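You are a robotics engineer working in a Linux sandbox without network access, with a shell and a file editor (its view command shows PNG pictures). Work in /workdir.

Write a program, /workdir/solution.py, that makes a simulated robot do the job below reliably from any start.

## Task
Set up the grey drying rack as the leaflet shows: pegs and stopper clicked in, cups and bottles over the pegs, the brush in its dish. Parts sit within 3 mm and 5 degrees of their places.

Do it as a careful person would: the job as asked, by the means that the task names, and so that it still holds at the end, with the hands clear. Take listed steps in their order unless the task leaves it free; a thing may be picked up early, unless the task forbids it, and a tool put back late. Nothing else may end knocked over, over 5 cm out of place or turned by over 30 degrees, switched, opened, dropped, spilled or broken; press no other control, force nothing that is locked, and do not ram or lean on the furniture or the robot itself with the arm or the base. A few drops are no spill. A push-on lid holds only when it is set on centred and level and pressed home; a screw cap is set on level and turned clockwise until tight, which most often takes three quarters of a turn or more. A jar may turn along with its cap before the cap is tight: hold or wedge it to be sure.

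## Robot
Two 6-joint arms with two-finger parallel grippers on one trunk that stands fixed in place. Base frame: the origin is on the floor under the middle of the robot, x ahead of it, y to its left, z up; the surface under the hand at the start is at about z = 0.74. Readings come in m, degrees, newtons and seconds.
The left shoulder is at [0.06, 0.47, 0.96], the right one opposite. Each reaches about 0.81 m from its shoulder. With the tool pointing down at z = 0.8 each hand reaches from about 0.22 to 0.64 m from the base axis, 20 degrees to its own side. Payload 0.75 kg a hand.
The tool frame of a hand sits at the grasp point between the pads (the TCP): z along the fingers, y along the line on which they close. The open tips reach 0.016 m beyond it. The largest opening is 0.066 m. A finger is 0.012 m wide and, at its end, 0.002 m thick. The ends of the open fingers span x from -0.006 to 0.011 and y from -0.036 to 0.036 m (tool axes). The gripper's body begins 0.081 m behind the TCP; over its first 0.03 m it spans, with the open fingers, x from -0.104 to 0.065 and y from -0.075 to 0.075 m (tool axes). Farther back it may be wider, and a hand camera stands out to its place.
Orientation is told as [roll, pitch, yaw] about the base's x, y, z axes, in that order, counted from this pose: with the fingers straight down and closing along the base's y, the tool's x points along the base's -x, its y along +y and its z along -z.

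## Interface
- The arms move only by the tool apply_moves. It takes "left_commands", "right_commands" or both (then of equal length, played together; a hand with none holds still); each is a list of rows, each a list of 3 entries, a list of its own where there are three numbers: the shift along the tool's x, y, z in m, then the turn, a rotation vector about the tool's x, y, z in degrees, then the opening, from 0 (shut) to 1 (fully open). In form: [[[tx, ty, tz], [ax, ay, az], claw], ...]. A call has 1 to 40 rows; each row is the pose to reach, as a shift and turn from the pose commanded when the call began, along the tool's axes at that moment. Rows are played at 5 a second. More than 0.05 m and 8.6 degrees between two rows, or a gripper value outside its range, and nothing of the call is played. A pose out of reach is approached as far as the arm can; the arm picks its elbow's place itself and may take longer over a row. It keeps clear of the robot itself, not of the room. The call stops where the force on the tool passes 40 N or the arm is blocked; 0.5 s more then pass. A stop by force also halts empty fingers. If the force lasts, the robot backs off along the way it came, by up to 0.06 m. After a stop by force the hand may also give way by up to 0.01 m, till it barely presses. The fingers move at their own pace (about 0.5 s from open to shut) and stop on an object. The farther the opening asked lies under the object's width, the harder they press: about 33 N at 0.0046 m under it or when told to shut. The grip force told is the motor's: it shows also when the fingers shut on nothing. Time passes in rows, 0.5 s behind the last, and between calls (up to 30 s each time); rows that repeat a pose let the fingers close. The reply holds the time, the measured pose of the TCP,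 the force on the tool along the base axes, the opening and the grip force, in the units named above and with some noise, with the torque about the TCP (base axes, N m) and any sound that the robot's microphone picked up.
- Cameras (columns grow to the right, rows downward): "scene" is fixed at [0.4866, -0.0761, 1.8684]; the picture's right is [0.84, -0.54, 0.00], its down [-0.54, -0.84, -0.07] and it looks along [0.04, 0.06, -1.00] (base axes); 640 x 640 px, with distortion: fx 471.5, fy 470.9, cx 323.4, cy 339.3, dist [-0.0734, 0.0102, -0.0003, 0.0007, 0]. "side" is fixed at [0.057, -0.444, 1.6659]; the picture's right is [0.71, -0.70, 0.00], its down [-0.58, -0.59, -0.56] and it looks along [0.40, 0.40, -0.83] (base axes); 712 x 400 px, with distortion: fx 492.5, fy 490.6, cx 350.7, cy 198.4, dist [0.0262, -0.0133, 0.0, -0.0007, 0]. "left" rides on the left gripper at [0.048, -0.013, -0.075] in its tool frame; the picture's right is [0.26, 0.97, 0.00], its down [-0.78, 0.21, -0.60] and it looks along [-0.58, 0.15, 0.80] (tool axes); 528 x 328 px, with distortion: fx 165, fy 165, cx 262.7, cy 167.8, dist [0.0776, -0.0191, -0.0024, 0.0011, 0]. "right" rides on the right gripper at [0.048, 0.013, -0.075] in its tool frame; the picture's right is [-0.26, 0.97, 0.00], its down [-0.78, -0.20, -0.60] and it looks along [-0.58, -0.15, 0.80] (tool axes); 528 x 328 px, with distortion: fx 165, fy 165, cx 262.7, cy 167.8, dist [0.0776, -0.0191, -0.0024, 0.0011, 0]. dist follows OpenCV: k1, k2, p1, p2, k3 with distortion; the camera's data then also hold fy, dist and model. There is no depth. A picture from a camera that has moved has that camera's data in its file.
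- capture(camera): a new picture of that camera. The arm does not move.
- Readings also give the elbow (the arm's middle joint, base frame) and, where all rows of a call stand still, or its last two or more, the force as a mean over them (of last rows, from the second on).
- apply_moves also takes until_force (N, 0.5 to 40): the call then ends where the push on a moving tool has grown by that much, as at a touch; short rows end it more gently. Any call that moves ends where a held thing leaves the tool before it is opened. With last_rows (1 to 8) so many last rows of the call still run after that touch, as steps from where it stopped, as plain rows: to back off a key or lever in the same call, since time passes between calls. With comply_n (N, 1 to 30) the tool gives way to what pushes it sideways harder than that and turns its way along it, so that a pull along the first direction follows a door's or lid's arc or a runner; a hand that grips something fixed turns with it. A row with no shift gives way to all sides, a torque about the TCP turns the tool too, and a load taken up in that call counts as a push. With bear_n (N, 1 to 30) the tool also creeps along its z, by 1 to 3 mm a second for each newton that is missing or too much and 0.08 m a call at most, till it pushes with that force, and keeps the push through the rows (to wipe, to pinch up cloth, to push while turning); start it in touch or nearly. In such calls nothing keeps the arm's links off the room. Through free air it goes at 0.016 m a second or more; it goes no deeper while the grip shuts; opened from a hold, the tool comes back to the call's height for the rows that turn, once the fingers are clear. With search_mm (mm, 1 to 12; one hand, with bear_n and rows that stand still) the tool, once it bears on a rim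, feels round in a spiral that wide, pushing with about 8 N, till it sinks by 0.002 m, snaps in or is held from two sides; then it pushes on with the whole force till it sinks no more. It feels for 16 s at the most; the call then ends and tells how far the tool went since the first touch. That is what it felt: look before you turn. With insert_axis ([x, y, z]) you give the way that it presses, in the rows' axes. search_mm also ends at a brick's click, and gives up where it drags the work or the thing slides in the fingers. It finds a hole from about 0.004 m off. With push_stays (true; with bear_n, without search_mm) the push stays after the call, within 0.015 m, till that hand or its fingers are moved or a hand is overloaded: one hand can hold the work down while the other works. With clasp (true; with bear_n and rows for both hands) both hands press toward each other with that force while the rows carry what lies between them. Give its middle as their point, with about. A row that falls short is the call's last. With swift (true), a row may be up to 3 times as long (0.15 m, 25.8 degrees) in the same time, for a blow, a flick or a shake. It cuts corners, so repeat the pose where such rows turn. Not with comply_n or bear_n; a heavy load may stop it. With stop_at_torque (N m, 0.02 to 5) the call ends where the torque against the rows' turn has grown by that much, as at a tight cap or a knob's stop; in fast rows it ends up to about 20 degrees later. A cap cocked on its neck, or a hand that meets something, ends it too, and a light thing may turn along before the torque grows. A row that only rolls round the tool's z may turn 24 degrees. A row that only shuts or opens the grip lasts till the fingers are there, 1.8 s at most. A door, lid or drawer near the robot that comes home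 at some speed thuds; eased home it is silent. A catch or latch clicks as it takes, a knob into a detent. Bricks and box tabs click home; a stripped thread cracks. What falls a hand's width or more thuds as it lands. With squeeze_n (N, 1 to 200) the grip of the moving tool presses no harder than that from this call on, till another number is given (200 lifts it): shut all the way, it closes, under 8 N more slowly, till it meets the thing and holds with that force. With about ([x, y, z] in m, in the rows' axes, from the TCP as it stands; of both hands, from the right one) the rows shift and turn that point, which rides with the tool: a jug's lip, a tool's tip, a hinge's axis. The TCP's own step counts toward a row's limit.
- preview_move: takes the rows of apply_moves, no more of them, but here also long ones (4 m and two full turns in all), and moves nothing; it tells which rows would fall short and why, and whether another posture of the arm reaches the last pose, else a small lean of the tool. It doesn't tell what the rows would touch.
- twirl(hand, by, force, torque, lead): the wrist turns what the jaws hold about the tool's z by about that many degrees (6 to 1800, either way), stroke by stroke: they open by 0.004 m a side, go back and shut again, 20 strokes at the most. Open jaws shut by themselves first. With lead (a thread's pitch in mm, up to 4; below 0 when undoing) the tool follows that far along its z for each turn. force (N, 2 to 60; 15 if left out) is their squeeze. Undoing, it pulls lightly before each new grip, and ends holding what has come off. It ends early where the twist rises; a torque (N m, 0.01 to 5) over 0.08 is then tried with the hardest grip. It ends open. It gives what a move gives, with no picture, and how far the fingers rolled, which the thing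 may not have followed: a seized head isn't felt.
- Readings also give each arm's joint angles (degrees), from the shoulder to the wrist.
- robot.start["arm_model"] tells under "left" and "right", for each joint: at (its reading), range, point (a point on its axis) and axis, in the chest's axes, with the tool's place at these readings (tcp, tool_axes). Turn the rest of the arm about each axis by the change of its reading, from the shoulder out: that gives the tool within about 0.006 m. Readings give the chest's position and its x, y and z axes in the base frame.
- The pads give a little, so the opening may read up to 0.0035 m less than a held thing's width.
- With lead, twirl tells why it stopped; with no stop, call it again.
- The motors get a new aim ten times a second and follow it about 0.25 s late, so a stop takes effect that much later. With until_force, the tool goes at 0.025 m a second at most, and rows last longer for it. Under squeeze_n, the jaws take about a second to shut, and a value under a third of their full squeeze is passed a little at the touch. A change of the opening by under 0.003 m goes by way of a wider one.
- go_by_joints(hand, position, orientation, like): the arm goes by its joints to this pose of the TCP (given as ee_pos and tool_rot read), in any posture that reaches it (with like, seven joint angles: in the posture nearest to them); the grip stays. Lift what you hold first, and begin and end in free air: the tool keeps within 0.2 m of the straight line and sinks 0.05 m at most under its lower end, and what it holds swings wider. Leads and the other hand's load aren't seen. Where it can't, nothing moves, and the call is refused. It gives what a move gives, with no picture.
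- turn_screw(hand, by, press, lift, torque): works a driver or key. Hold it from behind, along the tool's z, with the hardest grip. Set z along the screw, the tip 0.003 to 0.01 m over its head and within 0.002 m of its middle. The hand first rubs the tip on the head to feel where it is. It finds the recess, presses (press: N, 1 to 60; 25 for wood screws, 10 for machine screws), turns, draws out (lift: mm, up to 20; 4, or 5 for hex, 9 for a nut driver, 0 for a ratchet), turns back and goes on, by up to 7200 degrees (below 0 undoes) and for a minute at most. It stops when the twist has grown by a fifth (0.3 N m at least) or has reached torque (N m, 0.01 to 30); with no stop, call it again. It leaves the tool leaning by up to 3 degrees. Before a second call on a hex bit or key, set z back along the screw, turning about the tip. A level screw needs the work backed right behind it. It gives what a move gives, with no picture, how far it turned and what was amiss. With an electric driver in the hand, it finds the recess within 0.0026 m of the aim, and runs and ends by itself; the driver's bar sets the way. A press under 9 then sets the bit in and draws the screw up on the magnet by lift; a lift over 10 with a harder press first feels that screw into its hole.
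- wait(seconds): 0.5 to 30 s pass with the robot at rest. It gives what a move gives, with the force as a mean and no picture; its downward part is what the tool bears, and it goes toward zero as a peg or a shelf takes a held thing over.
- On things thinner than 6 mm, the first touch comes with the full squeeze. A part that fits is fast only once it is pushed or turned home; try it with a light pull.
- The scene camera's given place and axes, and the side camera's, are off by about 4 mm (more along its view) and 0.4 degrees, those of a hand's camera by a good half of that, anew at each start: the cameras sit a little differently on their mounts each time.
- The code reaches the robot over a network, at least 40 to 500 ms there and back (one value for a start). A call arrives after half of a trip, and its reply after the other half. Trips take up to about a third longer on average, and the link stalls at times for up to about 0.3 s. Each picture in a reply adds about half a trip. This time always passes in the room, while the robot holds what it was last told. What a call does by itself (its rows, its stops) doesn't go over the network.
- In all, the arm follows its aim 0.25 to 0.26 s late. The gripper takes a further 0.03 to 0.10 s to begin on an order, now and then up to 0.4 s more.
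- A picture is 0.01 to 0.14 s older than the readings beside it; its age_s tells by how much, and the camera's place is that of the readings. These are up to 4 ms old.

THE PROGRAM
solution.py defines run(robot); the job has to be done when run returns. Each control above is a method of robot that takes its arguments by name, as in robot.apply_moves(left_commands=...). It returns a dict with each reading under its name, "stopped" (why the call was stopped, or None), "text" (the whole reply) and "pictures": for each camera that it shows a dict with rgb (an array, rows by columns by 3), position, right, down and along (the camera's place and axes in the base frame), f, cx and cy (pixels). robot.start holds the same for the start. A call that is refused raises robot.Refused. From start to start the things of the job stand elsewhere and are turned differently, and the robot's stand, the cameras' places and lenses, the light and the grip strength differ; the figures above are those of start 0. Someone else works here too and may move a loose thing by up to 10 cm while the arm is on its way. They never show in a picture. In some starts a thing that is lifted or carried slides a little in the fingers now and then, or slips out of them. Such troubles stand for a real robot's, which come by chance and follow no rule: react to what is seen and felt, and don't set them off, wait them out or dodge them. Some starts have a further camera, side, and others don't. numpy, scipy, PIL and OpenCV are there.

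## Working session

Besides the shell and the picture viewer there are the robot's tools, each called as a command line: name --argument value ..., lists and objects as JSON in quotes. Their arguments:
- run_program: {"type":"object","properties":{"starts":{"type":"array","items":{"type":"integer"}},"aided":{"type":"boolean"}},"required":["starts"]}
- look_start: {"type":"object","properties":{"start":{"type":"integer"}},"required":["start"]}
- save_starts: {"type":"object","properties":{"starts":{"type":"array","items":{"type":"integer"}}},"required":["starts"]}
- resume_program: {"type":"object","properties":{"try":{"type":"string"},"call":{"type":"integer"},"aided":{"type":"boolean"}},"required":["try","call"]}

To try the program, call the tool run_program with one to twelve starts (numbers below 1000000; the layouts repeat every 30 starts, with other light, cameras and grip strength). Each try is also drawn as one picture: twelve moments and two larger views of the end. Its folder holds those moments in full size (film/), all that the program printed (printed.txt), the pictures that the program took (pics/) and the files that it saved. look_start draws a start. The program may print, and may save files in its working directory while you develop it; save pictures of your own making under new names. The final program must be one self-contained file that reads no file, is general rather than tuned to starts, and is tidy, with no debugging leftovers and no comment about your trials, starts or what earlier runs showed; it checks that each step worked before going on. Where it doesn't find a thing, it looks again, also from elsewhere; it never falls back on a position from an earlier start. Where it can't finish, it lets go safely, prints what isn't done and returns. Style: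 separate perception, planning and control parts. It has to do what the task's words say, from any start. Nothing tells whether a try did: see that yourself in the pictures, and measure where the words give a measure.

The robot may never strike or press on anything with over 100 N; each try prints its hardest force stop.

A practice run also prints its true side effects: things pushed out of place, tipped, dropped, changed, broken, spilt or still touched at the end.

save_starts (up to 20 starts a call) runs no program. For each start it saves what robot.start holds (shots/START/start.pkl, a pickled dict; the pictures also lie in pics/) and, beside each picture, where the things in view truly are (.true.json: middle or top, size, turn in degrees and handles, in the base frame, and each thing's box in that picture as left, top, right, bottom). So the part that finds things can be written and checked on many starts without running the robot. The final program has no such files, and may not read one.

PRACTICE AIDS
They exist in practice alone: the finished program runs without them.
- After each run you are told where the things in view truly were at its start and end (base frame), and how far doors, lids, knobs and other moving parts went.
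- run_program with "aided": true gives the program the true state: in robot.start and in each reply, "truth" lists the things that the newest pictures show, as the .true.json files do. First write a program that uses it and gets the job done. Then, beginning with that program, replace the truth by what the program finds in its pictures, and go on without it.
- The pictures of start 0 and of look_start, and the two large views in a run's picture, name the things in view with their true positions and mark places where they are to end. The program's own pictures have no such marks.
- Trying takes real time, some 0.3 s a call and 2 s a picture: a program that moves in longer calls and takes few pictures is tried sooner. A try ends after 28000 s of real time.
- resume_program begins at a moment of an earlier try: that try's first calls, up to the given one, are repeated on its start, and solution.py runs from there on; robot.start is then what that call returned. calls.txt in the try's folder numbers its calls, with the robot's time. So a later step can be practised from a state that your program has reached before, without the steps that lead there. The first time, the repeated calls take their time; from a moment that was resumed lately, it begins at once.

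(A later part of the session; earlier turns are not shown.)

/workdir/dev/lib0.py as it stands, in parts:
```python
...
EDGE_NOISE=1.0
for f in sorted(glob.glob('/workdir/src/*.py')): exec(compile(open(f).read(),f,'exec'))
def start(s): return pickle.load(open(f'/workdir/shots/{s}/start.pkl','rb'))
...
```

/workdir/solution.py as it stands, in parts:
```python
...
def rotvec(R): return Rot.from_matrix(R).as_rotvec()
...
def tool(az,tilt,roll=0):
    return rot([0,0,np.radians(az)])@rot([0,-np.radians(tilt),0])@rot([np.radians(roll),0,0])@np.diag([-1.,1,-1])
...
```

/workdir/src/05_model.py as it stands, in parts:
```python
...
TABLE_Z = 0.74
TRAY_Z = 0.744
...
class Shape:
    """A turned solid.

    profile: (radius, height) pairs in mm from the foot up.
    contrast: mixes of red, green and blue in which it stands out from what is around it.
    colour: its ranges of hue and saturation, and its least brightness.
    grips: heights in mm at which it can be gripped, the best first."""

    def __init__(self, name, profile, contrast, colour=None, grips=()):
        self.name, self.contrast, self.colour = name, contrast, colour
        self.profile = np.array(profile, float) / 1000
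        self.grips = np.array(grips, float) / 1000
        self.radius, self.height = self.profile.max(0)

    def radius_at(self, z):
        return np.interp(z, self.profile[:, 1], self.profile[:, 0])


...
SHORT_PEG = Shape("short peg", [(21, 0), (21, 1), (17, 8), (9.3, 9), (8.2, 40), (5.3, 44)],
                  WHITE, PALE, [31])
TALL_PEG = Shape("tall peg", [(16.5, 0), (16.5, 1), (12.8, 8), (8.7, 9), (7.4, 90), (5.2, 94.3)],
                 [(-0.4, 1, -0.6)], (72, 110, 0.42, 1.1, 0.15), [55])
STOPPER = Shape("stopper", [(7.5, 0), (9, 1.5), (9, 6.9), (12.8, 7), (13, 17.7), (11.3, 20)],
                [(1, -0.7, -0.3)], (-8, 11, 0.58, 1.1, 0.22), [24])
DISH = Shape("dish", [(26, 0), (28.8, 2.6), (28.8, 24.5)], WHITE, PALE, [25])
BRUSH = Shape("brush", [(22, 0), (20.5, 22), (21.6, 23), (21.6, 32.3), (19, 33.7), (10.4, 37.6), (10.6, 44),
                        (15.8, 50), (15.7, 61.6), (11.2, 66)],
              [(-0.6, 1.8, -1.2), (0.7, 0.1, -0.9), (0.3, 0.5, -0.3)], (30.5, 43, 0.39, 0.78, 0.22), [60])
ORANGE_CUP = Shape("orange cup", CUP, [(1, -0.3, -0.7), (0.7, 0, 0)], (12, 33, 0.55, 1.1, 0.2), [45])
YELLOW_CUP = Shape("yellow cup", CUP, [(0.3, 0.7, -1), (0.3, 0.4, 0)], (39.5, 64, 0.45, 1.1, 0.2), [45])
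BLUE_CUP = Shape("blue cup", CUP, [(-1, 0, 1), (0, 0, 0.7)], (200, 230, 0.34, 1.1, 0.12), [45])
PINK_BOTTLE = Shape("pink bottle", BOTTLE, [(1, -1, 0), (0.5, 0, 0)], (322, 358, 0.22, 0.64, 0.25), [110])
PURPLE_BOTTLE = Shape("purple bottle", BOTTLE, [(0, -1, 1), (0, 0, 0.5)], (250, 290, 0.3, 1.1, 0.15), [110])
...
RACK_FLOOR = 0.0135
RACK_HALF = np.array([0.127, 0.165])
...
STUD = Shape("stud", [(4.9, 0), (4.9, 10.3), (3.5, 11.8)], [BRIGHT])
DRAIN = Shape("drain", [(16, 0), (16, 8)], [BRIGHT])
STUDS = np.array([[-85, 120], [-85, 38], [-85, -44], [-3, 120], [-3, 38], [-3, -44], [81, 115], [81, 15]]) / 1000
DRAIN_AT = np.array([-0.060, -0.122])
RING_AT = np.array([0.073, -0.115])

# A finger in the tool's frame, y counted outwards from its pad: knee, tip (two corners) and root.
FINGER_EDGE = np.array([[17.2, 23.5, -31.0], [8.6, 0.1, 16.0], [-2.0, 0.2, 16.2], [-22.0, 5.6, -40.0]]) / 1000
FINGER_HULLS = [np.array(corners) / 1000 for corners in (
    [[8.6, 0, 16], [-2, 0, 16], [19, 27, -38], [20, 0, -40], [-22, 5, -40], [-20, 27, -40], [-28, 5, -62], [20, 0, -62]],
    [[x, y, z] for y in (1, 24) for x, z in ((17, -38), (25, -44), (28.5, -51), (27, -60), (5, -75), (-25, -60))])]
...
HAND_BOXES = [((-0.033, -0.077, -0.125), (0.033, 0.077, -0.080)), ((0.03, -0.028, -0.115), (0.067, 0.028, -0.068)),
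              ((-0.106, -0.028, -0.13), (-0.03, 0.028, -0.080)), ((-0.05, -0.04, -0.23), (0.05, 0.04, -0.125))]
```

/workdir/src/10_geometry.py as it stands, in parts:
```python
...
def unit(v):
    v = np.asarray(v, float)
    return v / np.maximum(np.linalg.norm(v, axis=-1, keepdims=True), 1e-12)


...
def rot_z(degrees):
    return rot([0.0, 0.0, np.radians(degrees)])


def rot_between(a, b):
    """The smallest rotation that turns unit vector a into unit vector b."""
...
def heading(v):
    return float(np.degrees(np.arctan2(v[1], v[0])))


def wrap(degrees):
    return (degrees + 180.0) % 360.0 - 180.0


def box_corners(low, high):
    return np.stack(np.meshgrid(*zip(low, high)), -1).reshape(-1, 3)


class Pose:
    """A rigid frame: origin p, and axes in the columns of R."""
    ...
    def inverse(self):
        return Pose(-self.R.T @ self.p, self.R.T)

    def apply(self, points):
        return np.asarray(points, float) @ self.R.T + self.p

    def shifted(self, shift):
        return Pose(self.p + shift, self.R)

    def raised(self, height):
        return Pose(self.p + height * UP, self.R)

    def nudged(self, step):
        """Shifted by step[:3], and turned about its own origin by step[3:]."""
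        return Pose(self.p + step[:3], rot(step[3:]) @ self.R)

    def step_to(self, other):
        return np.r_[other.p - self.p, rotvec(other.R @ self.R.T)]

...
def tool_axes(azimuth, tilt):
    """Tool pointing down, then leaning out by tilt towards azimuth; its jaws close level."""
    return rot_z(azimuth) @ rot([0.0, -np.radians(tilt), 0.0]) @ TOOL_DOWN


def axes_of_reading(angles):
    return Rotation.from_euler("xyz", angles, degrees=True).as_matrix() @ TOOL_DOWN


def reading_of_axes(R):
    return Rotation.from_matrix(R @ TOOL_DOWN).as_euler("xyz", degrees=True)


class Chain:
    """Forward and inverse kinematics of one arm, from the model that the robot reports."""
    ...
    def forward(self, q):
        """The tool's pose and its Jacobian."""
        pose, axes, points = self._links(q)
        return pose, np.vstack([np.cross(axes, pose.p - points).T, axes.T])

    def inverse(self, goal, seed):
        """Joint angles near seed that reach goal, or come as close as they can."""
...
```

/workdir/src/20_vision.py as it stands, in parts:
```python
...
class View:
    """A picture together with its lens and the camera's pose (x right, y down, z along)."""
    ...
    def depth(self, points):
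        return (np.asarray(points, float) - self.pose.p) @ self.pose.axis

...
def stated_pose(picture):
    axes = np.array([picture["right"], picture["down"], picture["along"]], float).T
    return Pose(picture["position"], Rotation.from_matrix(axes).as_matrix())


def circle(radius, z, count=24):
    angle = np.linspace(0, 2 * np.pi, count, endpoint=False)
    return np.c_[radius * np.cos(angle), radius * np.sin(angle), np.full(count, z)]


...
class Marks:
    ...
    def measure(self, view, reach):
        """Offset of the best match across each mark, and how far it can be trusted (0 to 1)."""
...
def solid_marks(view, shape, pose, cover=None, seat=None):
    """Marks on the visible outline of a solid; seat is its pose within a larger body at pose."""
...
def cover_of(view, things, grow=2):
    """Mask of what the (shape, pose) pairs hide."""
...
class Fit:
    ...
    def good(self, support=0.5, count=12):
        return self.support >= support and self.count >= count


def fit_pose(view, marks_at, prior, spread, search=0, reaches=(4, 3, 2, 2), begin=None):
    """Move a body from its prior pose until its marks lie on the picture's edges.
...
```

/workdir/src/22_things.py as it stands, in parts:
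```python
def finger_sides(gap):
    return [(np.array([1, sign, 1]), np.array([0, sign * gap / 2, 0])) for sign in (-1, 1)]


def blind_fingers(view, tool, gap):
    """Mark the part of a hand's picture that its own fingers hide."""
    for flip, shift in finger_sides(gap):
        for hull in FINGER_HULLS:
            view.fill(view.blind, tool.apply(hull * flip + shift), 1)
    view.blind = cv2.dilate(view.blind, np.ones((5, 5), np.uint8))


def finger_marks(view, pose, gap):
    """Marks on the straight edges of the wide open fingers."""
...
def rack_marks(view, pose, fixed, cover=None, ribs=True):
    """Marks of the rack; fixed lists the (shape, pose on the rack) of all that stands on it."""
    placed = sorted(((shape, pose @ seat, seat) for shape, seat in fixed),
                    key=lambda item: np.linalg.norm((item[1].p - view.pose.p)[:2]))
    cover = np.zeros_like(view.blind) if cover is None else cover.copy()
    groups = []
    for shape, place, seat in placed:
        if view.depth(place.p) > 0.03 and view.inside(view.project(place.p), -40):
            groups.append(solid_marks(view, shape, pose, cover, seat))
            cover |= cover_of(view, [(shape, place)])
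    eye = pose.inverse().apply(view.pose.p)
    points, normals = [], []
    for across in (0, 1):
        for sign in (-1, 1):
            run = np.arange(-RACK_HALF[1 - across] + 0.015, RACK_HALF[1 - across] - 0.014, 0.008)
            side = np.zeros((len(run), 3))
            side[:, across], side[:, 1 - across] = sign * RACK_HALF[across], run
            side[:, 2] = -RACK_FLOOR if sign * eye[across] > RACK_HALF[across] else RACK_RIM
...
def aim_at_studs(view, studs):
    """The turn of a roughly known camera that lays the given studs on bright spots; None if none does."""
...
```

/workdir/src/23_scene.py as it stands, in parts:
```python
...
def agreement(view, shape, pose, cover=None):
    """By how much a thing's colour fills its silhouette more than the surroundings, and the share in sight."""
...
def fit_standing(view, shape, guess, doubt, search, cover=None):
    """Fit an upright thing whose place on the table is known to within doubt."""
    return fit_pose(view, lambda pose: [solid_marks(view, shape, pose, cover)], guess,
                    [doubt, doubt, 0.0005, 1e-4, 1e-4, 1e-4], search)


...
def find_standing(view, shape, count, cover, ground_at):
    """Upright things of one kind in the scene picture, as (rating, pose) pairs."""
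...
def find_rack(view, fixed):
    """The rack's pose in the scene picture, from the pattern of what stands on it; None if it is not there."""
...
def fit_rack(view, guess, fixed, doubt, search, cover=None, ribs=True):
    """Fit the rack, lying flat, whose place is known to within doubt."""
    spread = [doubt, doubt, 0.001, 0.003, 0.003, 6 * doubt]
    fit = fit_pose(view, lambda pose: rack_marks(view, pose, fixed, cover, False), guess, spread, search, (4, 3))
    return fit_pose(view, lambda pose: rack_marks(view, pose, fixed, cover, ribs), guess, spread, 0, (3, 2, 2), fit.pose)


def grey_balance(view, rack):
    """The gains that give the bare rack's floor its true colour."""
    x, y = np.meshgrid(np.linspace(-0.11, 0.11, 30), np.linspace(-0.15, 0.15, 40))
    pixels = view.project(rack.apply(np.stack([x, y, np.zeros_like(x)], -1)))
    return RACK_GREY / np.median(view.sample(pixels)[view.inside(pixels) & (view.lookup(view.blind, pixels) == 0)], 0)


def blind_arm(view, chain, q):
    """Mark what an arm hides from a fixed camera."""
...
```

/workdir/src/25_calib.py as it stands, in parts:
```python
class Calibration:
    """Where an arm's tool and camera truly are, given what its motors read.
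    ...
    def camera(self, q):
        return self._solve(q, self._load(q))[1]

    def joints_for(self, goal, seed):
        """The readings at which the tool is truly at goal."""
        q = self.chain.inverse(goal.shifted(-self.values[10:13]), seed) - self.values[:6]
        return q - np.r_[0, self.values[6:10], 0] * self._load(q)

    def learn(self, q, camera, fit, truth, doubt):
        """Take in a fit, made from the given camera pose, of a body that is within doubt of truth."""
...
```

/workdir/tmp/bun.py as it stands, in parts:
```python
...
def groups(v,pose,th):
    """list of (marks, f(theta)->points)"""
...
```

```bash
cd /workdir; python - <<'E'
s=open('src/05_model.py').read()
s=s.replace('''    grips: heights in mm at which it can be gripped, the best first."""

    def __init__(self, name, profile, contrast, colour=None, grips=()):''','''    grip: the height at which it is gripped, and how far that lies beyond the TCP, in mm."""

    def __init__(self, name, profile, contrast, colour=None, grip=(0, 0)):''')
s=s.replace("        self.grips = np.array(grips, float) / 1000\n","        self.grip_height, self.grip_depth = np.array(grip, float) / 1000\n")
s=s.replace("PALE, [31])","PALE, (29, 3))").replace("0.15), [55])","0.15), (55, 0))").replace("0.22), [24])","0.22), (16, 10))").replace("PALE, [25])","PALE, (19, 7))").replace("0.22), [60])","0.22), (56, 6))").replace("[45])","(44, 2))").replace("[110])","(108, 0))")
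s=s.replace('''    def radius_at(self, z):
        return np.interp(z, self.profile[:, 1], self.profile[:, 0])
''','''        self.grip_width = 2 * np.interp(self.grip_height, self.profile[:, 1], self.profile[:, 0])
''').replace("self.profile.max(0)\n\n        self.grip_width","self.profile.max(0)\n        self.grip_width")
s+='''FULL_GAP = 0.066
PAD_MIDDLE = 0.0025
PLATFORM_EDGE, PLATFORM_Z = 0.168, 0.83
LEAFLET_FOOT, LEAFLET_SLOPE = 0.728, 0.58
'''
open('src/05_model.py','w').write(s)
E
cat > src/30_plan.py <<'E'
# ----------------------------------------------------------------------------
# Planning: grasps and paths that are within reach and clear of things
# ----------------------------------------------------------------------------

LONGEST_STRETCH = 0.594
EASY_STRETCH = 0.565


def edge_points(corners, spacing):
    """Points spread over the lines between all pairs of corners."""
    points = np.vstack([np.linspace(a, b, 2 + int(np.linalg.norm(b - a) / spacing))
                        for i, a in enumerate(corners) for b in corners[:i]])
    return points[np.unique(np.rint(points / spacing), axis=0, return_index=True)[1]]


FINGER_POINTS = np.vstack([edge_points(hull, 0.008) for hull in FINGER_HULLS] + FINGER_HULLS)
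BODY_POINTS = np.vstack([np.vstack([edge_points(box_corners(*box), 0.014), box_corners(*box)]) for box in HAND_BOXES])


def hand_points(gap):
    return np.vstack([BODY_POINTS] + [FINGER_POINTS * flip + shift for flip, shift in finger_sides(gap)])


def solid_points(shape):
    heights = np.union1d(shape.profile[:, 1], np.arange(0, shape.height, 0.015))
    return np.vstack([circle(np.interp(z, *shape.profile.T[::-1]), z, 12) for z in heights])


def distance_to_things(points, things):
    """The least distance from some points to the (shape, pose) pairs; zero where they touch."""
    least, low, high = 1.0, points.min(0), points.max(0)
    for shape, pose in things:
        middle = pose.p + pose.axis * shape.height / 2
        if np.linalg.norm(middle - np.clip(middle, low, high)) > np.hypot(shape.radius, shape.height / 2) + 0.04:
            continue
        local = pose.inverse().apply(points)
        r, z = np.hypot(local[:, :1], local[:, 1:2]), local[:, 2:]
        lower, upper = shape.profile[:-1], shape.profile[1:]
        beside = np.maximum(r - np.maximum(lower[:, 0], upper[:, 0]), 0)
        beyond = np.maximum(np.maximum(z - upper[:, 1], lower[:, 1] - z), 0)
        least = min(least, float(np.hypot(beside, beyond).min()))
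    return least


def distance_to_room(points):
    """The least distance from some points to the robot's platform and the leaflet, less a margin."""
    x, y, z = points.T
    platform = np.maximum(x - PLATFORM_EDGE, z - PLATFORM_Z)
    leaflet = np.maximum((LEAFLET_FOOT + LEAFLET_SLOPE * (z - TABLE_Z) - x) * 0.86, np.abs(y) - 0.24)
    return float(min(platform.min(), leaflet.min())) - 0.008


def room_for(points, poses, things):
    """The least clearance of points that ride with the tool through some poses."""
    placed = [pose.apply(points) for pose in poses]
    return min(min(distance_to_things(p, things), distance_to_room(p)) for p in placed)


def between(a, b, shares):
    step = a.step_to(b)
    return [a.nudged(share * step) for share in shares]


def along(waypoints, spacing=0.02):
    """Poses close together on the straight lines through some waypoints."""
    poses = []
    for a, b in zip(waypoints, waypoints[1:]):
        step = a.step_to(b)
        count = 1 + int((np.linalg.norm(step[:3]) + 0.1 * np.linalg.norm(step[3:])) / spacing)
        poses += between(a, b, np.arange(1, count + 1) / count)
    return poses


def backed_off(pose, distance):
    return pose.shifted(-distance * pose.axis)


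def grasp_pose(shape, foot, azimuth, tilt):
    """The tool's pose for holding an upright thing whose foot is at the given point."""
    R = tool_axes(azimuth, tilt)
    return Pose(foot + shape.grip_height * UP - R @ [PAD_MIDDLE, 0, shape.grip_depth], R)


def stand_off(shape, tilt):
    """How far back from its grasp the fingertips are clear of a thing."""
    c, s = np.cos(np.radians(tilt)), np.sin(np.radians(tilt))
    over = (shape.height - shape.grip_height + 0.014) / c
    return 0.018 - shape.grip_depth + min(over, (shape.radius + 0.014) / max(s, 0.01))


def best_azimuth(arm, shape, foot, tilt, lift, things):
    """The cheapest way for an arm to hold an upright thing at this tilt: (cost, azimuth), or None."""
    outward = heading(foot - arm.chain.shoulder)
    points, best = hand_points(FULL_GAP), None
    for turn in (0, -15, 15, -30, 30, -50, 50, -70, 70, -90, 90):
        cost = (turn / 45) ** 2
        if best and best[0] <= cost:
            break
        grasp = grasp_pose(shape, foot, outward + turn, tilt)
        poses = [grasp, backed_off(grasp, stand_off(shape, tilt) / 2), grasp.raised(lift)]
        stretch = max(map(arm.stretch, poses))
        if stretch > LONGEST_STRETCH or not arm.reaches(grasp):
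            continue
        room = room_for(points, poses, things)
        if room > 0.003:
            cost += (max(stretch - EASY_STRETCH, 0) / 0.02) ** 2 + (max(0.016 - room, 0) / 0.006) ** 2
            if not best or cost < best[0]:
                best = (cost, outward + turn)
    return best


class Transfer:
    """How one arm takes an upright thing from one place to another."""

    def __init__(self, cost, arm, tilt, azimuths):
        self.cost, self.arm, self.tilt = cost, arm, tilt
        self.take_azimuth, self.put_azimuth = azimuths


def plan_transfer(arms, shape, source, target, lift, things):
    """The cheapest Transfer between two foot points, or None; lift is how far it is lowered at the end."""
    best = None
    for arm in arms:
        for tilt in (20, 15, 25, 10, 30, 35, 0, 40, 45, 50, 55):
            cost = ((tilt - 18) / 20) ** 2
            if best and best.cost <= cost:
                continue
            put = best_azimuth(arm, shape, target, tilt, lift, things)
            take = put and best_azimuth(arm, shape, source, tilt, 0.05, things)
            if take and (not best or cost + put[0] + take[0] < best.cost):
                best = Transfer(cost + put[0] + take[0], arm, tilt, (take[1], put[1]))
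    return best


def within_reach(arm, pose):
    """The pose, drawn towards the shoulder as far as its reach demands."""
    inward = unit((arm.chain.shoulder - pose.p) * [1, 1, 0])
    while arm.stretch(pose) > LONGEST_STRETCH + 0.002 and pose.p[2] < 1.3:
        pose = pose.shifted(0.002 * inward)
    return pose


def plan_route(arm, start, goal, points, lowest, things):
    """Waypoints from start to goal, up, across and down, no higher than clearance demands.

    points ride with the tool; none of them may cross below the height lowest."""
    floor = lowest - min(pose.apply(points)[:, 2].min() - pose.p[2] for pose in between(start, goal, (0, 0.5, 1)))
    ends = min(room_for(points, [start, goal], things), 0.02)
    best, best_room = None, -1.0
    for height in floor + np.arange(0, 0.21, 0.015):
        over = [within_reach(arm, pose.raised(max(height - pose.p[2], 0))) for pose in (start, goal)]
        crossing = along(over)
        away = [pose for pose in crossing if min(np.linalg.norm(pose.p - end.p) for end in over) > 0.04]
        room = min(room_for(points, over + crossing, things) + 0.02 - ends, room_for(points, away, things) if away else 1)
        if room > best_room + 0.001:
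            best, best_room = over + [goal], room
        if room > 0.018:
            break
    return best
E
cat > src/40_control.py <<'E'
# ----------------------------------------------------------------------------
# Control: soft arms with friction, steered by their readings
# ----------------------------------------------------------------------------

SAG = np.radians([0.0, -1.27, -0.45, 0.0, 0.0, 0.0])    # command minus reading, midway through the slack
SLACK = np.radians([0.1, 0.68, 0.15, 0.08, 0.08, 0.08])
FAST, STEADY, SLOW = 0.16, 0.09, 0.03                   # metres a second
ROW_TIME = 0.2


class Arm:
    """One arm: what it reads, what it was last told, and where it truly is."""

    def __init__(self, start, side):
        self.side, self.sign = side, 1 if side == "left" else -1
        self.chain = Chain(start, side)
        mount = self.reading(start).inverse() @ stated_pose(start["pictures"][side])
        self.calibration = Calibration(self.chain, mount)
        self.read(start)
        self.aim, self.sag, self.opening = self.q.copy(), SAG.copy(), 1.0

    def reading(self, reply):
        return Pose(reply[self.side + "_ee_pos"], axes_of_reading(reply[self.side + "_tool_rot"]))

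    def read(self, reply):
        seed = np.radians(reply[self.side + "_joint angles"])[Chain.MOVING]
        self.q = self.chain.inverse(self.reading(reply), seed)
        self.gap = reply[self.side + "_finger_gap"]

    @property
    def pose(self):
        return self.calibration.tool(self.q)

    def stretch(self, pose):
        return self.chain.stretch(pose.shifted(-self.calibration.values[10:13]))

    def reaches(self, pose):
        """Whether the pose lies within the joints' ranges, with the wrist bent the usual way."""
        seed = self.chain.rest.copy()
        seed[0] += np.radians(wrap(heading(pose.p - self.chain.shoulder) - heading(self.chain.tool.p - self.chain.shoulder))
                              ) * np.sign(self.chain.axes[0, 2])
        q = self.chain.inverse(pose, seed)
        return (np.all((q > self.chain.limits[:, 0] + 0.08) & (q < self.chain.limits[:, 1] - 0.08)) and q[4] > 0.15
                and np.abs(self.chain.forward(q)[0].step_to(pose)).max() < 1e-4)

    def aims_along(self, path):
        """Joint commands that lead through true poses, each joint's slack being taken up where it turns round."""
        q, lead, aims = self.q, self.aim - self.q, []
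        for pose in path:
            target = self.calibration.joints_for(pose, q)
            sag = SAG + (self.sag - SAG) * np.exp(-np.abs(target - self.q).max() / 0.3)
            lead = np.clip(lead + sag - self.sag + 12 * (target - q), sag - SLACK, sag + SLACK)
            aims.append(target + lead)
            q, self.sag = target, sag
        return aims

    def learn_slack(self, before, last_step):
        """After a free move, note where in its slack each joint has come to rest."""
        lead = self.aim - self.q
        moved = (np.abs(self.q - before) > 0.002) & ((self.q - before) * last_step > 0)
        self.sag = np.where(moved, lead - np.sign(last_step) * SLACK, np.clip(self.sag, lead - SLACK, lead + SLACK))

    def forget_command(self):
        """After a stop the robot has taken a new aim near where the arm is."""
        self.sag = SAG.copy()
        self.aim = self.q + SAG

    def rows_to(self, aims):
        base = self.chain.forward(self.aim)[0].inverse()
        steps = [base @ self.chain.forward(aim)[0] for aim in aims]
        return [[step.p.tolist(), np.degrees(rotvec(step.R)).tolist(), self.opening] for step in steps]


def timed(start, waypoints, speed):
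    """One pose a row through the waypoints, starting and ending each leg gently."""
    poses = []
    for a, b in zip([start] + waypoints, waypoints):
        step = a.step_to(b)
        length = max(np.linalg.norm(step[:3]), 0.3 * np.linalg.norm(step[3:]))
        if length > 0.0005 or b is waypoints[-1]:
            count = 1 + int(1.3 * length / (speed * ROW_TIME))
            t = np.arange(1, count + 1) / count
            poses += between(a, b, 0.4 * t + 0.6 * t * t * (3 - 2 * t))
    return poses


class Rig:
    """The robot's arms and cameras."""

    def __init__(self, robot):
        self.robot = robot
        self.left, self.right = self.arms = [Arm(robot.start, side) for side in ("left", "right")]
        self.gains = {}
        self.heard = ""

    def take_in(self, reply):
        for arm in self.arms:
            arm.read(reply)
        self.heard += reply["text"]

    def picture(self, camera):
        return self.robot.capture(camera=camera)["pictures"][camera]

    def scene_view(self, camera="scene"):
        view = View(self.picture(camera), gains=self.gains.get(camera, 1.0))
        for arm in self.arms:
            blind_arm(view, arm.chain, arm.q)
        return view

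    def hand_view(self, arm):
        picture = self.picture(arm.side)
        arm.q = arm.chain.inverse(stated_pose(picture) @ arm.calibration.stated_mount.inverse(), arm.q)
        view = View(picture, arm.calibration.camera(arm.q), self.gains.get(arm.side, 1.0))
        blind_fingers(view, arm.pose, arm.gap)
        return view

    def go_by_joints(self, arm, pose):
        self.take_in(self.robot.go_by_joints(hand=arm.side, position=pose.p.tolist(),
                                             orientation=reading_of_axes(pose.R).tolist()))
        arm.aim, arm.sag = arm.chain.inverse(pose, arm.q), SAG.copy()

    def play(self, aims, **options):
        """Play joint commands, given for each arm that moves; tell why it stopped, if it did."""
        count = max(map(len, aims.values()))
        aims = {arm: own + own[-1:] * (count - len(own)) for arm, own in aims.items()}
        aims = self.spaced(aims)
        for first in range(0, len(next(iter(aims.values()))), 40):
            part = {arm: own[first:first + 40] for arm, own in aims.items()}
            reply = self.robot.apply_moves(**{arm.side + "_commands": arm.rows_to(own) for arm, own in part.items()},
                                           **options)
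            self.take_in(reply)
            for arm, own in part.items():
                arm.aim = own[-1]
            if reply["stopped"] or "short" in reply["text"]:
                for arm in part:
                    arm.forget_command()
                return reply["stopped"] or "out of reach"
        return None

    @staticmethod
    def spaced(aims):
        """The same commands, with rows put in where two lie too far apart for one step."""
        pieces = 1
        for arm, own in aims.items():
            poses = [arm.chain.forward(q)[0] for q in [arm.aim] + own]
            steps = np.array([a.step_to(b) for a, b in zip(poses, poses[1:])])
            size = np.maximum(np.linalg.norm(steps[:, :3], axis=1) / 0.046, np.linalg.norm(steps[:, 3:], axis=1) / 0.135)
            pieces = np.maximum(pieces, 1 + size.astype(int))
        return {arm: [a + (b - a) * (k + 1) / n for a, b, n in zip([arm.aim] + own, own, pieces) for k in range(n)]
                for arm, own in aims.items()}

    def move_together(self, routes, speed=FAST, free=True, **options):
        """Lead each given arm through its true waypoints; free tells that nothing will hold it up."""
        before = {arm: arm.q for arm in routes}
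        paths = {arm: timed(arm.pose, waypoints, speed) for arm, waypoints in routes.items()}
        aims = {arm: arm.aims_along(path) for arm, path in paths.items()}
        last = {arm: own[-1] - ([arm.aim] + own)[-2] for arm, own in aims.items()}
        stopped = self.play({arm: own + own[-1:] for arm, own in aims.items()}, **options)
        if free and not stopped:
            for arm in routes:
                arm.learn_slack(before[arm], last[arm])
        return stopped

    def move(self, arm, *waypoints, speed=FAST, **options):
        return self.move_together({arm: list(waypoints)}, speed, **options)

    def settle(self, arm, goal, across=0.001, height=0.002, tries=5):
        """Correct until the tool is this close to goal; tell whether it is."""
        for attempt in range(tries + 1):
            miss = arm.pose.step_to(goal)
            if np.hypot(*miss[:2]) < across and abs(miss[2]) < height and np.linalg.norm(miss[3:]) < 0.015:
                return True
            if attempt < tries:
                self.move(arm, goal, speed=SLOW)
        return False

    def set_gap(self, arm, gap, **options):
        arm.opening = float(np.clip(gap / FULL_GAP, 0, 1))
        return self.play({arm: [arm.aim] * 3}, **options)
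E
cat > dev/devlib.py <<'E'
import pickle, time, os
np.set_printoptions(precision=2, suppress=True, linewidth=220)
class Spy:
    """Wraps the robot: counts calls, logs replies."""
    def __init__(s, robot): s.r=robot; s.start=robot.start; s.Refused=robot.Refused; s.n=0; s.last=robot.start
    def __getattr__(s, name):
        def call(**kw):
            rep=getattr(s.r,name)(**kw); s.n+=1
            if name!='capture':
                s.last=rep
                extra=[l for l in rep['text'].split('\n') if not l.startswith(('clock','left_','right_','chest','left joints','right joints'))]
                if extra or rep['stopped']: note('   reply',name,rep['stopped'],extra)
            return rep
        return call
_LOG=[]; _SPY=[None]
def note(*a):
    if not _LOG: _LOG.append(open('log.txt','w'))
    s=_SPY[0]
    print('%4d %6.1f'%(s.n,s.last['clock']) if s else '',*a,file=_LOG[0],flush=True)
def spy(robot):
    _SPY[0]=Spy(robot); return _SPY[0]
def mm(v): return (np.asarray(v)*1000).round(1)
def pstr(step): return '%s %s'%(mm(step[:3]),np.degrees(step[3:]).round(1))
def force(arm): return _SPY[0].last[arm.side+'_wrist_force']
def shot(name,view,groups,sc=2):
    im=cv2.resize((255*np.clip(view.rgb/255,0,1)**.75).astype(np.uint8)[...,::-1],None,fx=sc,fy=sc,interpolation=cv2.INTER_CUBIC)
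    for m in groups:
        if not len(m): continue
        o,t=m.measure(view,2)
        for p,oo,tt in zip(m.pixels,o,t): cv2.circle(im,tuple(np.rint((p+0.5)*sc-0.5).astype(int)),1,(0,220,0) if abs(oo)<0.9 and tt>0.15 else (0,0,255),-1)
    if view.width==528: im=im[::-1,::-1].copy()
    cv2.putText(im,'%d %s'%(_SPY[0].n,name),(5,22),0,0.7,(0,255,255),2)
    os.makedirs('shots',exist_ok=True); cv2.imwrite('shots/%04d_%s.jpg'%(_SPY[0].n,name.replace(' ','_')),im,[1,85])
E
cat > dev/build.py <<'E'
import glob,sys,re
# build.py final | build.py dev [extra.py]
mode=sys.argv[1]
parts=[open(f).read().rstrip('\n')+'\n' for f in sorted(glob.glob('/workdir/src/*.py'))]
if mode=='final':
    out='\n\n'.join(parts); out='\n'.join(l for l in out.split('\n') if not l.endswith('# DEV'))
    out=re.sub(r'\n{4,}','\n\n\n',out)
else:
    out='\n\n'.join(parts[:1]+[open('/workdir/dev/devlib.py').read()]+parts[1:]+[open(f).read() for f in sys.argv[2:]])
compile(out,'solution.py','exec'); open('/workdir/solution.py','w').write(out); print(out.count('\n'),'lines')
E
python - <<'E'
exec(open('/workdir/dev/lib0.py').read())
print(len(FINGER_POINTS),len(BODY_POINTS)); st=start(0); a=Arm(st,'left'); print(np.degrees(a.chain.limits).round().tolist(), a.chain.axes[0], Arm(st,'right').chain.axes[0])
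import time; t=time.time(); arms=[Arm(st,s) for s in('left','right')]
for sh,src,dst in ((SHORT_PEG,(.43,.3),(.377,-.044)),(TALL_PEG,(.7,.33),(.461,.015)),(STOPPER,(.62,.35),(.32,-.122)),(DISH,(.6,.27),(.453,-.115)),(YELLOW_CUP,(.45,-.3),(.377,.12)),(PINK_BOTTLE,(.68,-.4),(.461,.115))):
    T=plan_transfer(arms,sh,np.r_[src,.744],np.r_[dst,.7535],.11 if sh is PINK_BOTTLE else .03,[]); print(sh.name,T and (round(T.cost,2),T.arm.side,T.tilt,round(T.take_azimuth),round(T.put_azimuth)),round(time.time()-t,2))
E
cat tmp/fing.py | head -60
```

```text
209 562
[[-175.0, 175.0], [-104.0, 70.0], [2.0, 178.0], [-175.0, 175.0], [-105.0, 126.0], [-175.0, 175.0]] [ 0.  0. -1.] [0. 0. 1.]
short peg (0.01, 'left', 20, -25, -58) 0.01
tall peg (0.36, 'left', 30, -12, -49) 0.04
stopper (0.12, 'left', 25, -12, -66) 0.06
dish (np.float64(1.54), 'left', 40, -35, -56) 0.1
yellow cup (np.float64(0.62), 'right', 30, 9, 62) 0.16
pink bottle (np.float64(2.95), 'right', 50, -9, 56) 0.22
exec(open('dev/lib0.py').read())
# vertices (mm) for finger on the camera's side (A) and the other (B): knee, near tip, far tip, base
pics=[]
def mount(st,h): return Pose(st[h+'_ee_pos'],axes_of_reading(st[h+'_tool_rot'])).inverse()@stated_pose(st['pictures'][h])
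for s in range(30):
    st=start(s)
    for k,h in enumerate(('left','right')):
        M=mount(st,h); pics.append((2*s+k,h,View(st['pictures'][h],M),st[h+'_finger_gap']))
        if s in(2,8):
            log=pickle.load(open(f'runs/006_start{s}/log.pkl','rb'))
            for n,c,p,rep in log:
                if n=='finger' and c==h and rep[h+'_finger_gap']>0.02: pics.append((2*s+k,h,View(p,M),rep[h+'_finger_gap']))
v=pics[0][2]
st=start(8); v=View(st['pictures']['left'],mount(st,'left'))
def bp(uv,z,sg):
    X=v.on_plane([uv],z)[0]; return [X[0],sg*X[1]-0.033,X[2]]
V=np.array([[bp((70,124),-0.025,-1),bp((204.5,118),.016,-1),bp((204.5,133),.016,-1),bp((135,249),-.04,-1)],[bp((410,195),-0.025,1),bp((313.5,146),.016,1),bp((307.5,158),.016,1),bp((328,268),-.04,1)]])
print(V*1000)
def verts(V,h,gap):
    out=[]
    for k,sg in enumerate((-1,1)):
        sg=sg*(1 if h=='left' else -1); P=V[k].copy(); P[:,1]=sg*(P[:,1]+gap/2); out.append(P)
    return out
def marks(view,V,h,gap,pose):
    pts=[];nr=[];ids=[]
    for k,P in enumerate(verts(V,h,gap)):
        mid=P[[0,3]].mean(0)
        for e,(n,lo,hi) in enumerate(((14,0.25 if gap<0.06 and k==0 else 0.05,0.95),(3,.3,.7),(16,.08,.8))):
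            t=np.linspace(lo,hi,n); X=P[e]+t[:,None]*(P[e+1]-P[e]); N=unit(np.cross(P[e+1]-P[e],P[e]-view.pose.p)); N=N*np.sign(N@(X.mean(0)-mid))
            pts.append(X);nr.append(np.tile(N,(n,1))); ids+= [(k,e,tt) for tt in t]
    m=Marks(view,pose,np.vstack(pts),np.vstack(nr),[[-.33,-.33,-.33]]); return m,np.array(ids)
off=np.zeros((60,3))
for it in range(3):
    obs=[]
    for i,h,view,gap in pics:
        f=fit_pose(view,lambda p:[marks(view,V,h,gap,p)[0]],Pose(off[i]),[.004]*3+[1e-5]*3,search=8 if it==0 else 0,reaches=(5,3,2))
        m,ids=marks(view,V,h,gap,f.pose)
        if len(m)!=len(ids): continue
        o,t=m.measure(view,3); ok=t>0.8
        obs.append((i,h,view,gap,ids[ok],(m.pixels+o[:,None]*m.across)[ok],m.across[ok])); 
        if gap>0.06: off[i]=f.pose.p
    def res(x):
        W=x[:24].reshape(2,4,3)/1000; O=x[24:].reshape(60,3)/1000; out=[]
        for i,h,view,gap,ids,px,ac in obs:
            P=np.array(verts(W,h,gap)); k,e,t=ids[:,0].astype(int),ids[:,1].astype(int),ids[:,2:]
            out.append(np.sum((view.project(P[k,e]*(1-t)+P[k,e+1]*t+O[i])-px)*ac,1))
        return np.r_[np.concatenate(out),x[24:]/2.5*0.5,(x[:24]-V0)*0.1,(x[:24].reshape(2,4,3)[:,[0,3],2]-V0.reshape(2,4,3)[:,[0,3],2]).ravel()]
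    if it==0: V0=V.ravel()*1000
    r=least_squares(res,np.r_[V.ravel(),off.ravel()]*1000,loss='cauchy',f_scale=0.5,max_nfev=12)
    V=r.x[:24].reshape(2,4,3)/1000; off=r.x[24:].reshape(60,3)/1000
    print(it,len(obs),np.median(np.abs(r.fun[:-208])),(V*1000).round(1).tolist()); print('left',off[::2].mean(0)*1000,off[::2].std(0)*1000,'right',off[1::2].mean(0)*1000,off[1::2].std(0)*1000)
print((off[[0,1,2,3,4,5,16,17]]*1000))
pickle.dump((V,off),open('tmp/fing.pkl','wb'))
```

```bash
cd /workdir; python - <<'E'
s=open('src/22_things.py').read()
s=s.replace('''            groups.append(solid_marks(view, shape, pose, cover, seat))
''','''            if shape in FIRM or not ribs and shape is not DRAIN and far:
                groups.append(solid_marks(view, shape, pose, cover, seat))
''').replace('''    groups = []
    for shape, place, seat in placed:''','''    groups, far = [], view.depth(pose.p) > 0.5
    for shape, place, seat in placed:''').replace("if shape in FIRM or not ribs and shape is not DRAIN and far:","if shape in FIRM or far and shape is not DRAIN:")
open('src/22_things.py','w').write(s)
s=open('src/05_model.py').read()
s=s.replace('''
# A finger in the tool's frame''','''FIRM = (STUD, SHORT_PEG, TALL_PEG, STOPPER)

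# The leaflet's steps: each part with its place on the rack.
LEAFLET = ([(SHORT_PEG, (*STUDS[k], 0)) for k in (5, 2, 4, 1, 3, 0)]
           + [(TALL_PEG, (*STUDS[k], 0)) for k in (7, 6)]
           + [(STOPPER, (*DRAIN_AT, 0.001)), (DISH, (*RING_AT, 0))]
           + [(cup, (*STUDS[k], 0)) for cup, k in ((YELLOW_CUP, 3), (BLUE_CUP, 4), (ORANGE_CUP, 5),
                                                   (ORANGE_CUP, 0), (YELLOW_CUP, 1), (BLUE_CUP, 2))]
           + [(BRUSH, (*RING_AT, 0.003)), (PINK_BOTTLE, (*STUDS[6], 0)), (PURPLE_BOTTLE, (*STUDS[7], 0))])

# A finger in the tool's frame''')
open('src/05_model.py','w').write(s)
E
cat > src/27_world.py <<'E'
class Thing:
    """A loose part, where it was last seen."""

    def __init__(self, shape, pose):
        self.shape, self.pose = shape, pose


class World:
    """What is known of the table: the rack, what is on it, and the parts still loose."""

    def __init__(self):
        self.rack = None
        self.fitted = []
        self.loose = []

    def on_rack(self):
        """The (shape, pose on the rack) of all that can be seen standing on it."""
        layers = [(STUD, on_rack(xy)) for xy in STUDS] + [(DRAIN, on_rack(DRAIN_AT))] + self.fitted
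        return [(shape, seat) for k, (shape, seat) in enumerate(layers)
                if not any(np.linalg.norm((seat.p - other.p)[:2]) < 0.01 and above.radius > shape.radius
                           for above, other in layers[k + 1:])]

    def loose_things(self, but=None):
        return [(thing.shape, thing.pose) for thing in self.loose if thing is not but]

    def obstacles(self, but=None):
        return [(shape, self.rack @ seat) for shape, seat in self.on_rack()] + self.loose_things(but)

    def ground_at(self, xy):
        if np.all(np.abs(self.rack.inverse().apply([*xy, 0])[:2]) < RACK_HALF):
            return TABLE_Z + RACK_FLOOR
        return TRAY_Z if xy[0] > 0.39 and abs(xy[1]) > 0.19 else TABLE_Z

    def survey(self, view):
        """Find the loose parts afresh in a scene picture; those that the arms hide are kept."""
        wanted = [shape for shape, _ in LEAFLET]
        for shape, _ in self.fitted:
            wanted.remove(shape)
        cover = cover_of(view, [(shape, self.rack @ seat) for shape, seat in self.fitted], 1)
        found = [(rating, Thing(shape, pose)) for shape in dict.fromkeys(wanted)
                 for rating, pose in find_standing(view, shape, wanted.count(shape), cover, self.ground_at)]
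        found += [(1.3, thing) for thing in self.loose if agreement(view, thing.shape, thing.pose, cover)[1] < 0.7]
        self.loose = []
        for rating, thing in sorted(found, key=lambda item: -item[0]):
            if thing.shape in wanted and not any(
                    np.linalg.norm((thing.pose.p - other.pose.p)[:2]) < thing.shape.radius + other.shape.radius - 0.008
                    for other in self.loose):
                wanted.remove(thing.shape)
                self.loose.append(thing)
        return wanted


def nearer_than(view, pose, things):
    """Those of the things that may stand in front of a pose."""
    away = lambda p: np.linalg.norm((p.p - view.pose.p)[:2])
    return [(shape, other) for shape, other in things if away(other) < away(pose)]
E
cat > src/50_job.py <<'E'
# ----------------------------------------------------------------------------
# The job
# ----------------------------------------------------------------------------

WORK_X = 0.38


class Trouble(Exception):
    """A step has not worked."""


class Job:
    def __init__(self, robot):
        self.rig, self.world = Rig(robot), World()

    # --- getting ready

    @staticmethod
    def rest_pose(arm):
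        return Pose([0.25, 0.42 * arm.sign, 0.98], tool_axes(0, 0))

    def travel(self, arm, goal, points=None, but=None, speed=FAST):
        points = hand_points(arm.gap) if points is None else points
        route = plan_route(arm, arm.pose, goal, points, TABLE_Z + 0.035, self.world.obstacles(but))
        stopped = self.rig.move(arm, *route, speed=speed)
        if stopped:
            raise Trouble(f"the {arm.side} arm stopped: {stopped}")

    def park(self, arm):
        if np.linalg.norm(arm.pose.p - self.rest_pose(arm).p) > 0.04:
            self.travel(arm, self.rest_pose(arm))

    def get_ready(self):
        rig, world = self.rig, self.world
        for arm in rig.arms:
            rig.go_by_joints(arm, self.rest_pose(arm))
        view = rig.scene_view()
        fit = fit_rack(view, find_rack(view, world.on_rack()), world.on_rack(), 0.01, 3, ribs=False)
        world.rack = Pose([*fit.pose.p[:2], TABLE_Z + RACK_FLOOR], rot_z(fit.pose.yaw))
        rig.gains["scene"] = grey_balance(view, world.rack)
        missing = world.survey(rig.scene_view())
        note("rack", mm(world.rack.p), world.rack.yaw, fit.support, "missing", [s.name for s in missing])  # DEV
        for arm in rig.arms:
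            self.find_fingers(arm)
            self.calibrate(arm)
            self.park(arm)

    def find_fingers(self, arm):
        """Measure where the camera sits on the hand, from the open fingers against the bare table."""
        self.rig.set_gap(arm, FULL_GAP)
        self.travel(arm, Pose([0.27, 0.3 * arm.sign, 0.9], tool_axes(0, -10)))
        view = View(self.rig.picture(arm.side), arm.calibration.stated_mount)
        fit = fit_pose(view, lambda pose: finger_marks(view, pose, arm.gap), Pose(), [0.003] * 3 + [1e-5] * 3, 8, (5, 3, 2))
        note("fingers", mm(fit.pose.p), fit.support)  # DEV
        if fit.good(0.6):
            arm.calibration.mount = arm.calibration.stated_mount.shifted(-fit.pose.p)

    def calibrate(self, arm):
        """Look at the bare rack from several sides, to learn where the arm truly is."""
        world, calibration, balances = self.world, arm.calibration, []
        for x, y, z, azimuth, tilt in ((-0.12, 0.06, 0.88, 0, 0), (-0.09, 0.10, 0.86, -40, 5), (-0.14, 0.05, 0.84, 0, 30),
                                       (-0.06, 0.05, 0.86, -45, 35), (-0.20, -0.04, 0.83, -30, 25),
                                       (-0.07, 0.13, 0.85, -70, 20), (-0.22, 0.12, 0.82, -20, 20),
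                                       (-0.04, 0.03, 0.81, -45, 45)):
            goal = Pose([world.rack.p[0] + x, y * arm.sign, z], tool_axes(azimuth * arm.sign, tilt))
            self.travel(arm, within_reach(arm, goal))
            view = self.rig.hand_view(arm)
            if len(calibration.sightings) < 3:
                view.pose = aim_at_studs(view, world.rack.apply(np.c_[STUDS, np.full(len(STUDS), 0.007)])) or view.pose
            spread = [0.005] * 3 + [0.02] * 3
            fit = fit_pose(view, lambda pose: rack_marks(view, pose, world.on_rack(), ribs=False), world.rack, spread, 6, (4, 3))
            fit = fit_pose(view, lambda pose: rack_marks(view, pose, world.on_rack()), world.rack, spread, 0, (3, 2, 2), fit.pose)
            note("cal", arm.side, pstr(world.rack.step_to(fit.pose)), "%.2f" % fit.support, fit.count)  # DEV
            if fit.good(0.6, 80):
                calibration.learn(arm.q, view.pose, fit, world.rack, np.zeros(6))
                balances.append(grey_balance(view, fit.pose))
        if len(balances) < 5:
            raise Trouble(f"the {arm.side} hand's camera cannot make out the rack")
        self.rig.gains[arm.side] = np.median(balances, 0)

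    # --- the rack

    def sight_rack(self, arm, view, doubt, cover=None):
        """Refine the rack's place from a hand's picture."""
        world = self.world
        hidden = cover_of(view, nearer_than(view, world.rack, world.loose_things()))
        cover = hidden if cover is None else cover | hidden
        fit = fit_rack(view, world.rack, world.on_rack(), doubt, int(4 + 600 * doubt), cover)
        note("rack seen", pstr(world.rack.step_to(fit.pose)), "%.2f" % fit.support, fit.count)  # DEV
        shot("rack", view, rack_marks(view, fit.pose, world.on_rack(), cover))  # DEV
        if fit.good(0.55, 50):
            world.rack = Pose([*fit.pose.p[:2], TABLE_Z + RACK_FLOOR], rot_z(fit.pose.yaw))
        return fit

    def slide_rack(self, goal, contact):
        """Slide the rack with both shut hands, whose tips bear at contact (x and z on the rack)."""
        rig, world = self.rig, self.world

        def hand_at(arm, rack, back=0.0, up=0.0):
            tip = rack.apply([contact[0] + back, 0.125 * arm.sign, contact[1] + up])
            R = tool_axes(-35 * arm.sign, 8)
            return Pose(tip - R @ [0.0033, 0, 0.016], R)

        way = np.sign(goal.p[0] - world.rack.p[0])
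        for arm in rig.arms:
            rig.set_gap(arm, 0.0, squeeze_n=10)
            self.travel(arm, hand_at(arm, world.rack, -0.012 * way, 0.025))
            rig.settle(arm, hand_at(arm, world.rack, -0.012 * way, 0.025), 0.003, 0.004)
        rig.move_together({arm: [hand_at(arm, world.rack, -0.012 * way, -0.006)] for arm in rig.arms}, SLOW, False)
        for share in (0.0, 0.25, 0.5, 0.75, 1.0):
            rack = between(world.rack, goal, [share])[0]
            rig.move_together({arm: [hand_at(arm, rack, 0.0, -0.006)] for arm in rig.arms}, 0.05, False)
            for arm in rig.arms:  # DEV
                note("slide", arm.side, pstr(hand_at(arm, rack).step_to(arm.pose)), force(arm))  # DEV
        rig.move_together({arm: [hand_at(arm, goal, -0.012 * way, -0.002), hand_at(arm, goal, -0.012 * way, 0.04)]
                           for arm in rig.arms}, STEADY)
        world.rack = goal
        for arm in rig.arms:
            rig.set_gap(arm, FULL_GAP, squeeze_n=200)
            self.park(arm)
        view = rig.scene_view()
        fit = fit_rack(view, find_rack(view, world.on_rack()), world.on_rack(), 0.01, 3, ribs=False)
        note("slid", pstr(goal.step_to(fit.pose)), fit.support)  # DEV
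        world.rack = Pose([*fit.pose.p[:2], TABLE_Z + RACK_FLOOR], rot_z(fit.pose.yaw))

    # --- taking and putting

    def take(self, thing, plan):
        """Grip a standing thing; give its pose in the tool's frame."""
        rig, arm, shape = self.rig, plan.arm, thing.shape
        grasp = lambda: grasp_pose(shape, thing.pose.p, plan.take_azimuth, plan.tilt)
        back = stand_off(shape, plan.tilt)
        self.travel(arm, backed_off(grasp(), back))
        for _ in range(3):
            view = rig.hand_view(arm)
            cover = cover_of(view, nearer_than(view, thing.pose, self.world.obstacles(thing)))
            fit = fit_standing(view, shape, thing.pose, 0.01, 14, cover)
            moved = np.linalg.norm(fit.pose.p - thing.pose.p)
            note("take", shape.name, mm(fit.pose.p - thing.pose.p), "%.2f" % fit.support, fit.count, np.round(agreement(view, shape, fit.pose, cover), 2))  # DEV
            shot("take", view, [solid_marks(view, shape, fit.pose, cover)])  # DEV
            if not fit.good(0.45, 20):
                raise Trouble(f"the {shape.name} is not where it was")
            thing.pose = fit.pose
            rig.settle(arm, backed_off(grasp(), back), 0.0015, 0.004)
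            if moved < 0.006:
                break
        rig.move(arm, backed_off(grasp(), 0.004), speed=SLOW)
        note("approach", pstr(backed_off(grasp(), 0.004).step_to(arm.pose)))  # DEV
        rig.settle(arm, grasp(), 0.0012, 0.0015)
        note("at grasp", pstr(grasp().step_to(arm.pose)))  # DEV
        rig.set_gap(arm, 0.0)
        note("gap", mm(arm.gap), "expected", mm(shape.grip_width), pstr(grasp().step_to(arm.pose)))  # DEV
        grip = arm.pose.inverse() @ thing.pose
        grip.p[1] -= (grip.p + shape.grip_height * grip.axis)[1]
        self.world.loose.remove(thing)
        rig.move(arm, arm.pose.raised(0.02), speed=STEADY)
        return self.sight_held(arm, rig.hand_view(arm), shape, grip)

    def sight_held(self, arm, view, shape, grip):
        tool = arm.pose
        fit = fit_pose(view, lambda pose: [solid_marks(view, shape, pose)], tool @ grip, [0.002] * 3 + [0.04, 0.04, 1e-4], 5)
        seen = tool.inverse() @ fit.pose
        note("held", pstr(grip.step_to(seen)), "%.2f" % fit.support, fit.count, "gap", mm(arm.gap), "sd", mm(np.sqrt(np.diag(np.linalg.inv(fit.information + np.eye(6))))[:5]))  # DEV
        shot("held", view, [solid_marks(view, shape, fit.pose)])  # DEV
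        return seen if fit.good(0.5, 20) else grip

    def carry_over(self, plan, shape, grip, seat, lift):
        """Bring a held thing to lift above its seat; give the tool's pose for the seat, and the grip as seen."""
        rig, arm, world = self.rig, plan.arm, self.world

        def seated():
            R = tool_axes(plan.put_azimuth, plan.tilt)
            R = rot_between(R @ grip.axis, UP) @ R
            return Pose(world.rack.apply(seat) - R @ grip.p, R)

        self.travel(arm, seated().raised(lift + 0.012), np.vstack([hand_points(arm.gap), grip.apply(solid_points(shape))]))
        for doubt in (0.004, 0.002):
            view = rig.hand_view(arm)
            grip = self.sight_held(arm, view, shape, grip)
            self.sight_rack(arm, view, doubt, cover_of(view, [(shape, arm.pose @ grip)], 3))
            rig.settle(arm, seated().raised(lift))
            note("over", pstr(seated().raised(lift).step_to(arm.pose)))  # DEV
        return seated(), grip
E
cat > dev/e5.py <<'E'
def run(robot):
    job=Job(spy(robot)); rig,world=job.rig,job.world
    job.get_ready()
    job.slide_rack(Pose([WORK_X,*world.rack.p[1:]],world.rack.R),(-0.119,0.0))
    rig.robot=None; pickle.dump(job,open('job.pkl','wb')) if False else None; rig.robot=_SPY[0]
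    note('checkpoint')
    for k,(shape,seat) in enumerate(LEAFLET[:4]):
        thing=min((t for t in world.loose if t.shape is shape),key=lambda t:t.pose.p[0])
        plan=plan_transfer(rig.arms,shape,thing.pose.p,world.rack.apply(seat),0.03,world.obstacles(thing)); arm=plan.arm
        note('plan',arm.side,plan.tilt,plan.take_azimuth,plan.put_azimuth)
        grip=job.take(thing,plan)
        goal,grip=job.carry_over(plan,shape,grip,seat,0.017)
        off=np.array([0,0,0.]) if k<2 else np.array([.002,0,0]) if k==2 else np.array([0,.0035,0])
        rig.settle(arm,goal.raised(0.015).shifted(off))
        for z in (11,8,5,2,-2,-6,-10,-15,-20,-26,-32):
            rig.heard=''
            st=rig.move(arm,goal.raised(z/1000).shifted(off),speed=SLOW,free=False)
            note('down',z,pstr(goal.step_to(arm.pose)),force(arm),mm(arm.gap),'lead',np.degrees(arm.aim-arm.q))
            if st or 'click' in rig.heard: break
        job.sight_held(arm,rig.hand_view(arm),shape,grip)
        arm.sag=SAG.copy(); rig.play({arm:[arm.q+SAG+SLACK*[0,1,0,0,0,0]]*2})
        note('relaxed',pstr(goal.step_to(arm.pose)),force(arm))
        rig.set_gap(arm,0.04); rig.move(arm,backed_off(arm.pose,0.04),speed=STEADY); rig.set_gap(arm,FULL_GAP)
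        view=rig.hand_view(arm); want=world.rack@Pose(seat)
        f=fit_pose(view,lambda p:[solid_marks(view,shape,p)],want,[.004]*3+[.05,.05,1e-4],8); note('result',pstr(want.step_to(f.pose)),f.support); shot('result',view,[solid_marks(view,shape,f.pose)])
        world.fitted.append((shape,Pose(seat)))
        job.sight_rack(arm,view,0.003)
    job.park(arm)
E
python dev/build.py dev dev/e5.py
```

```text
1442 lines
```

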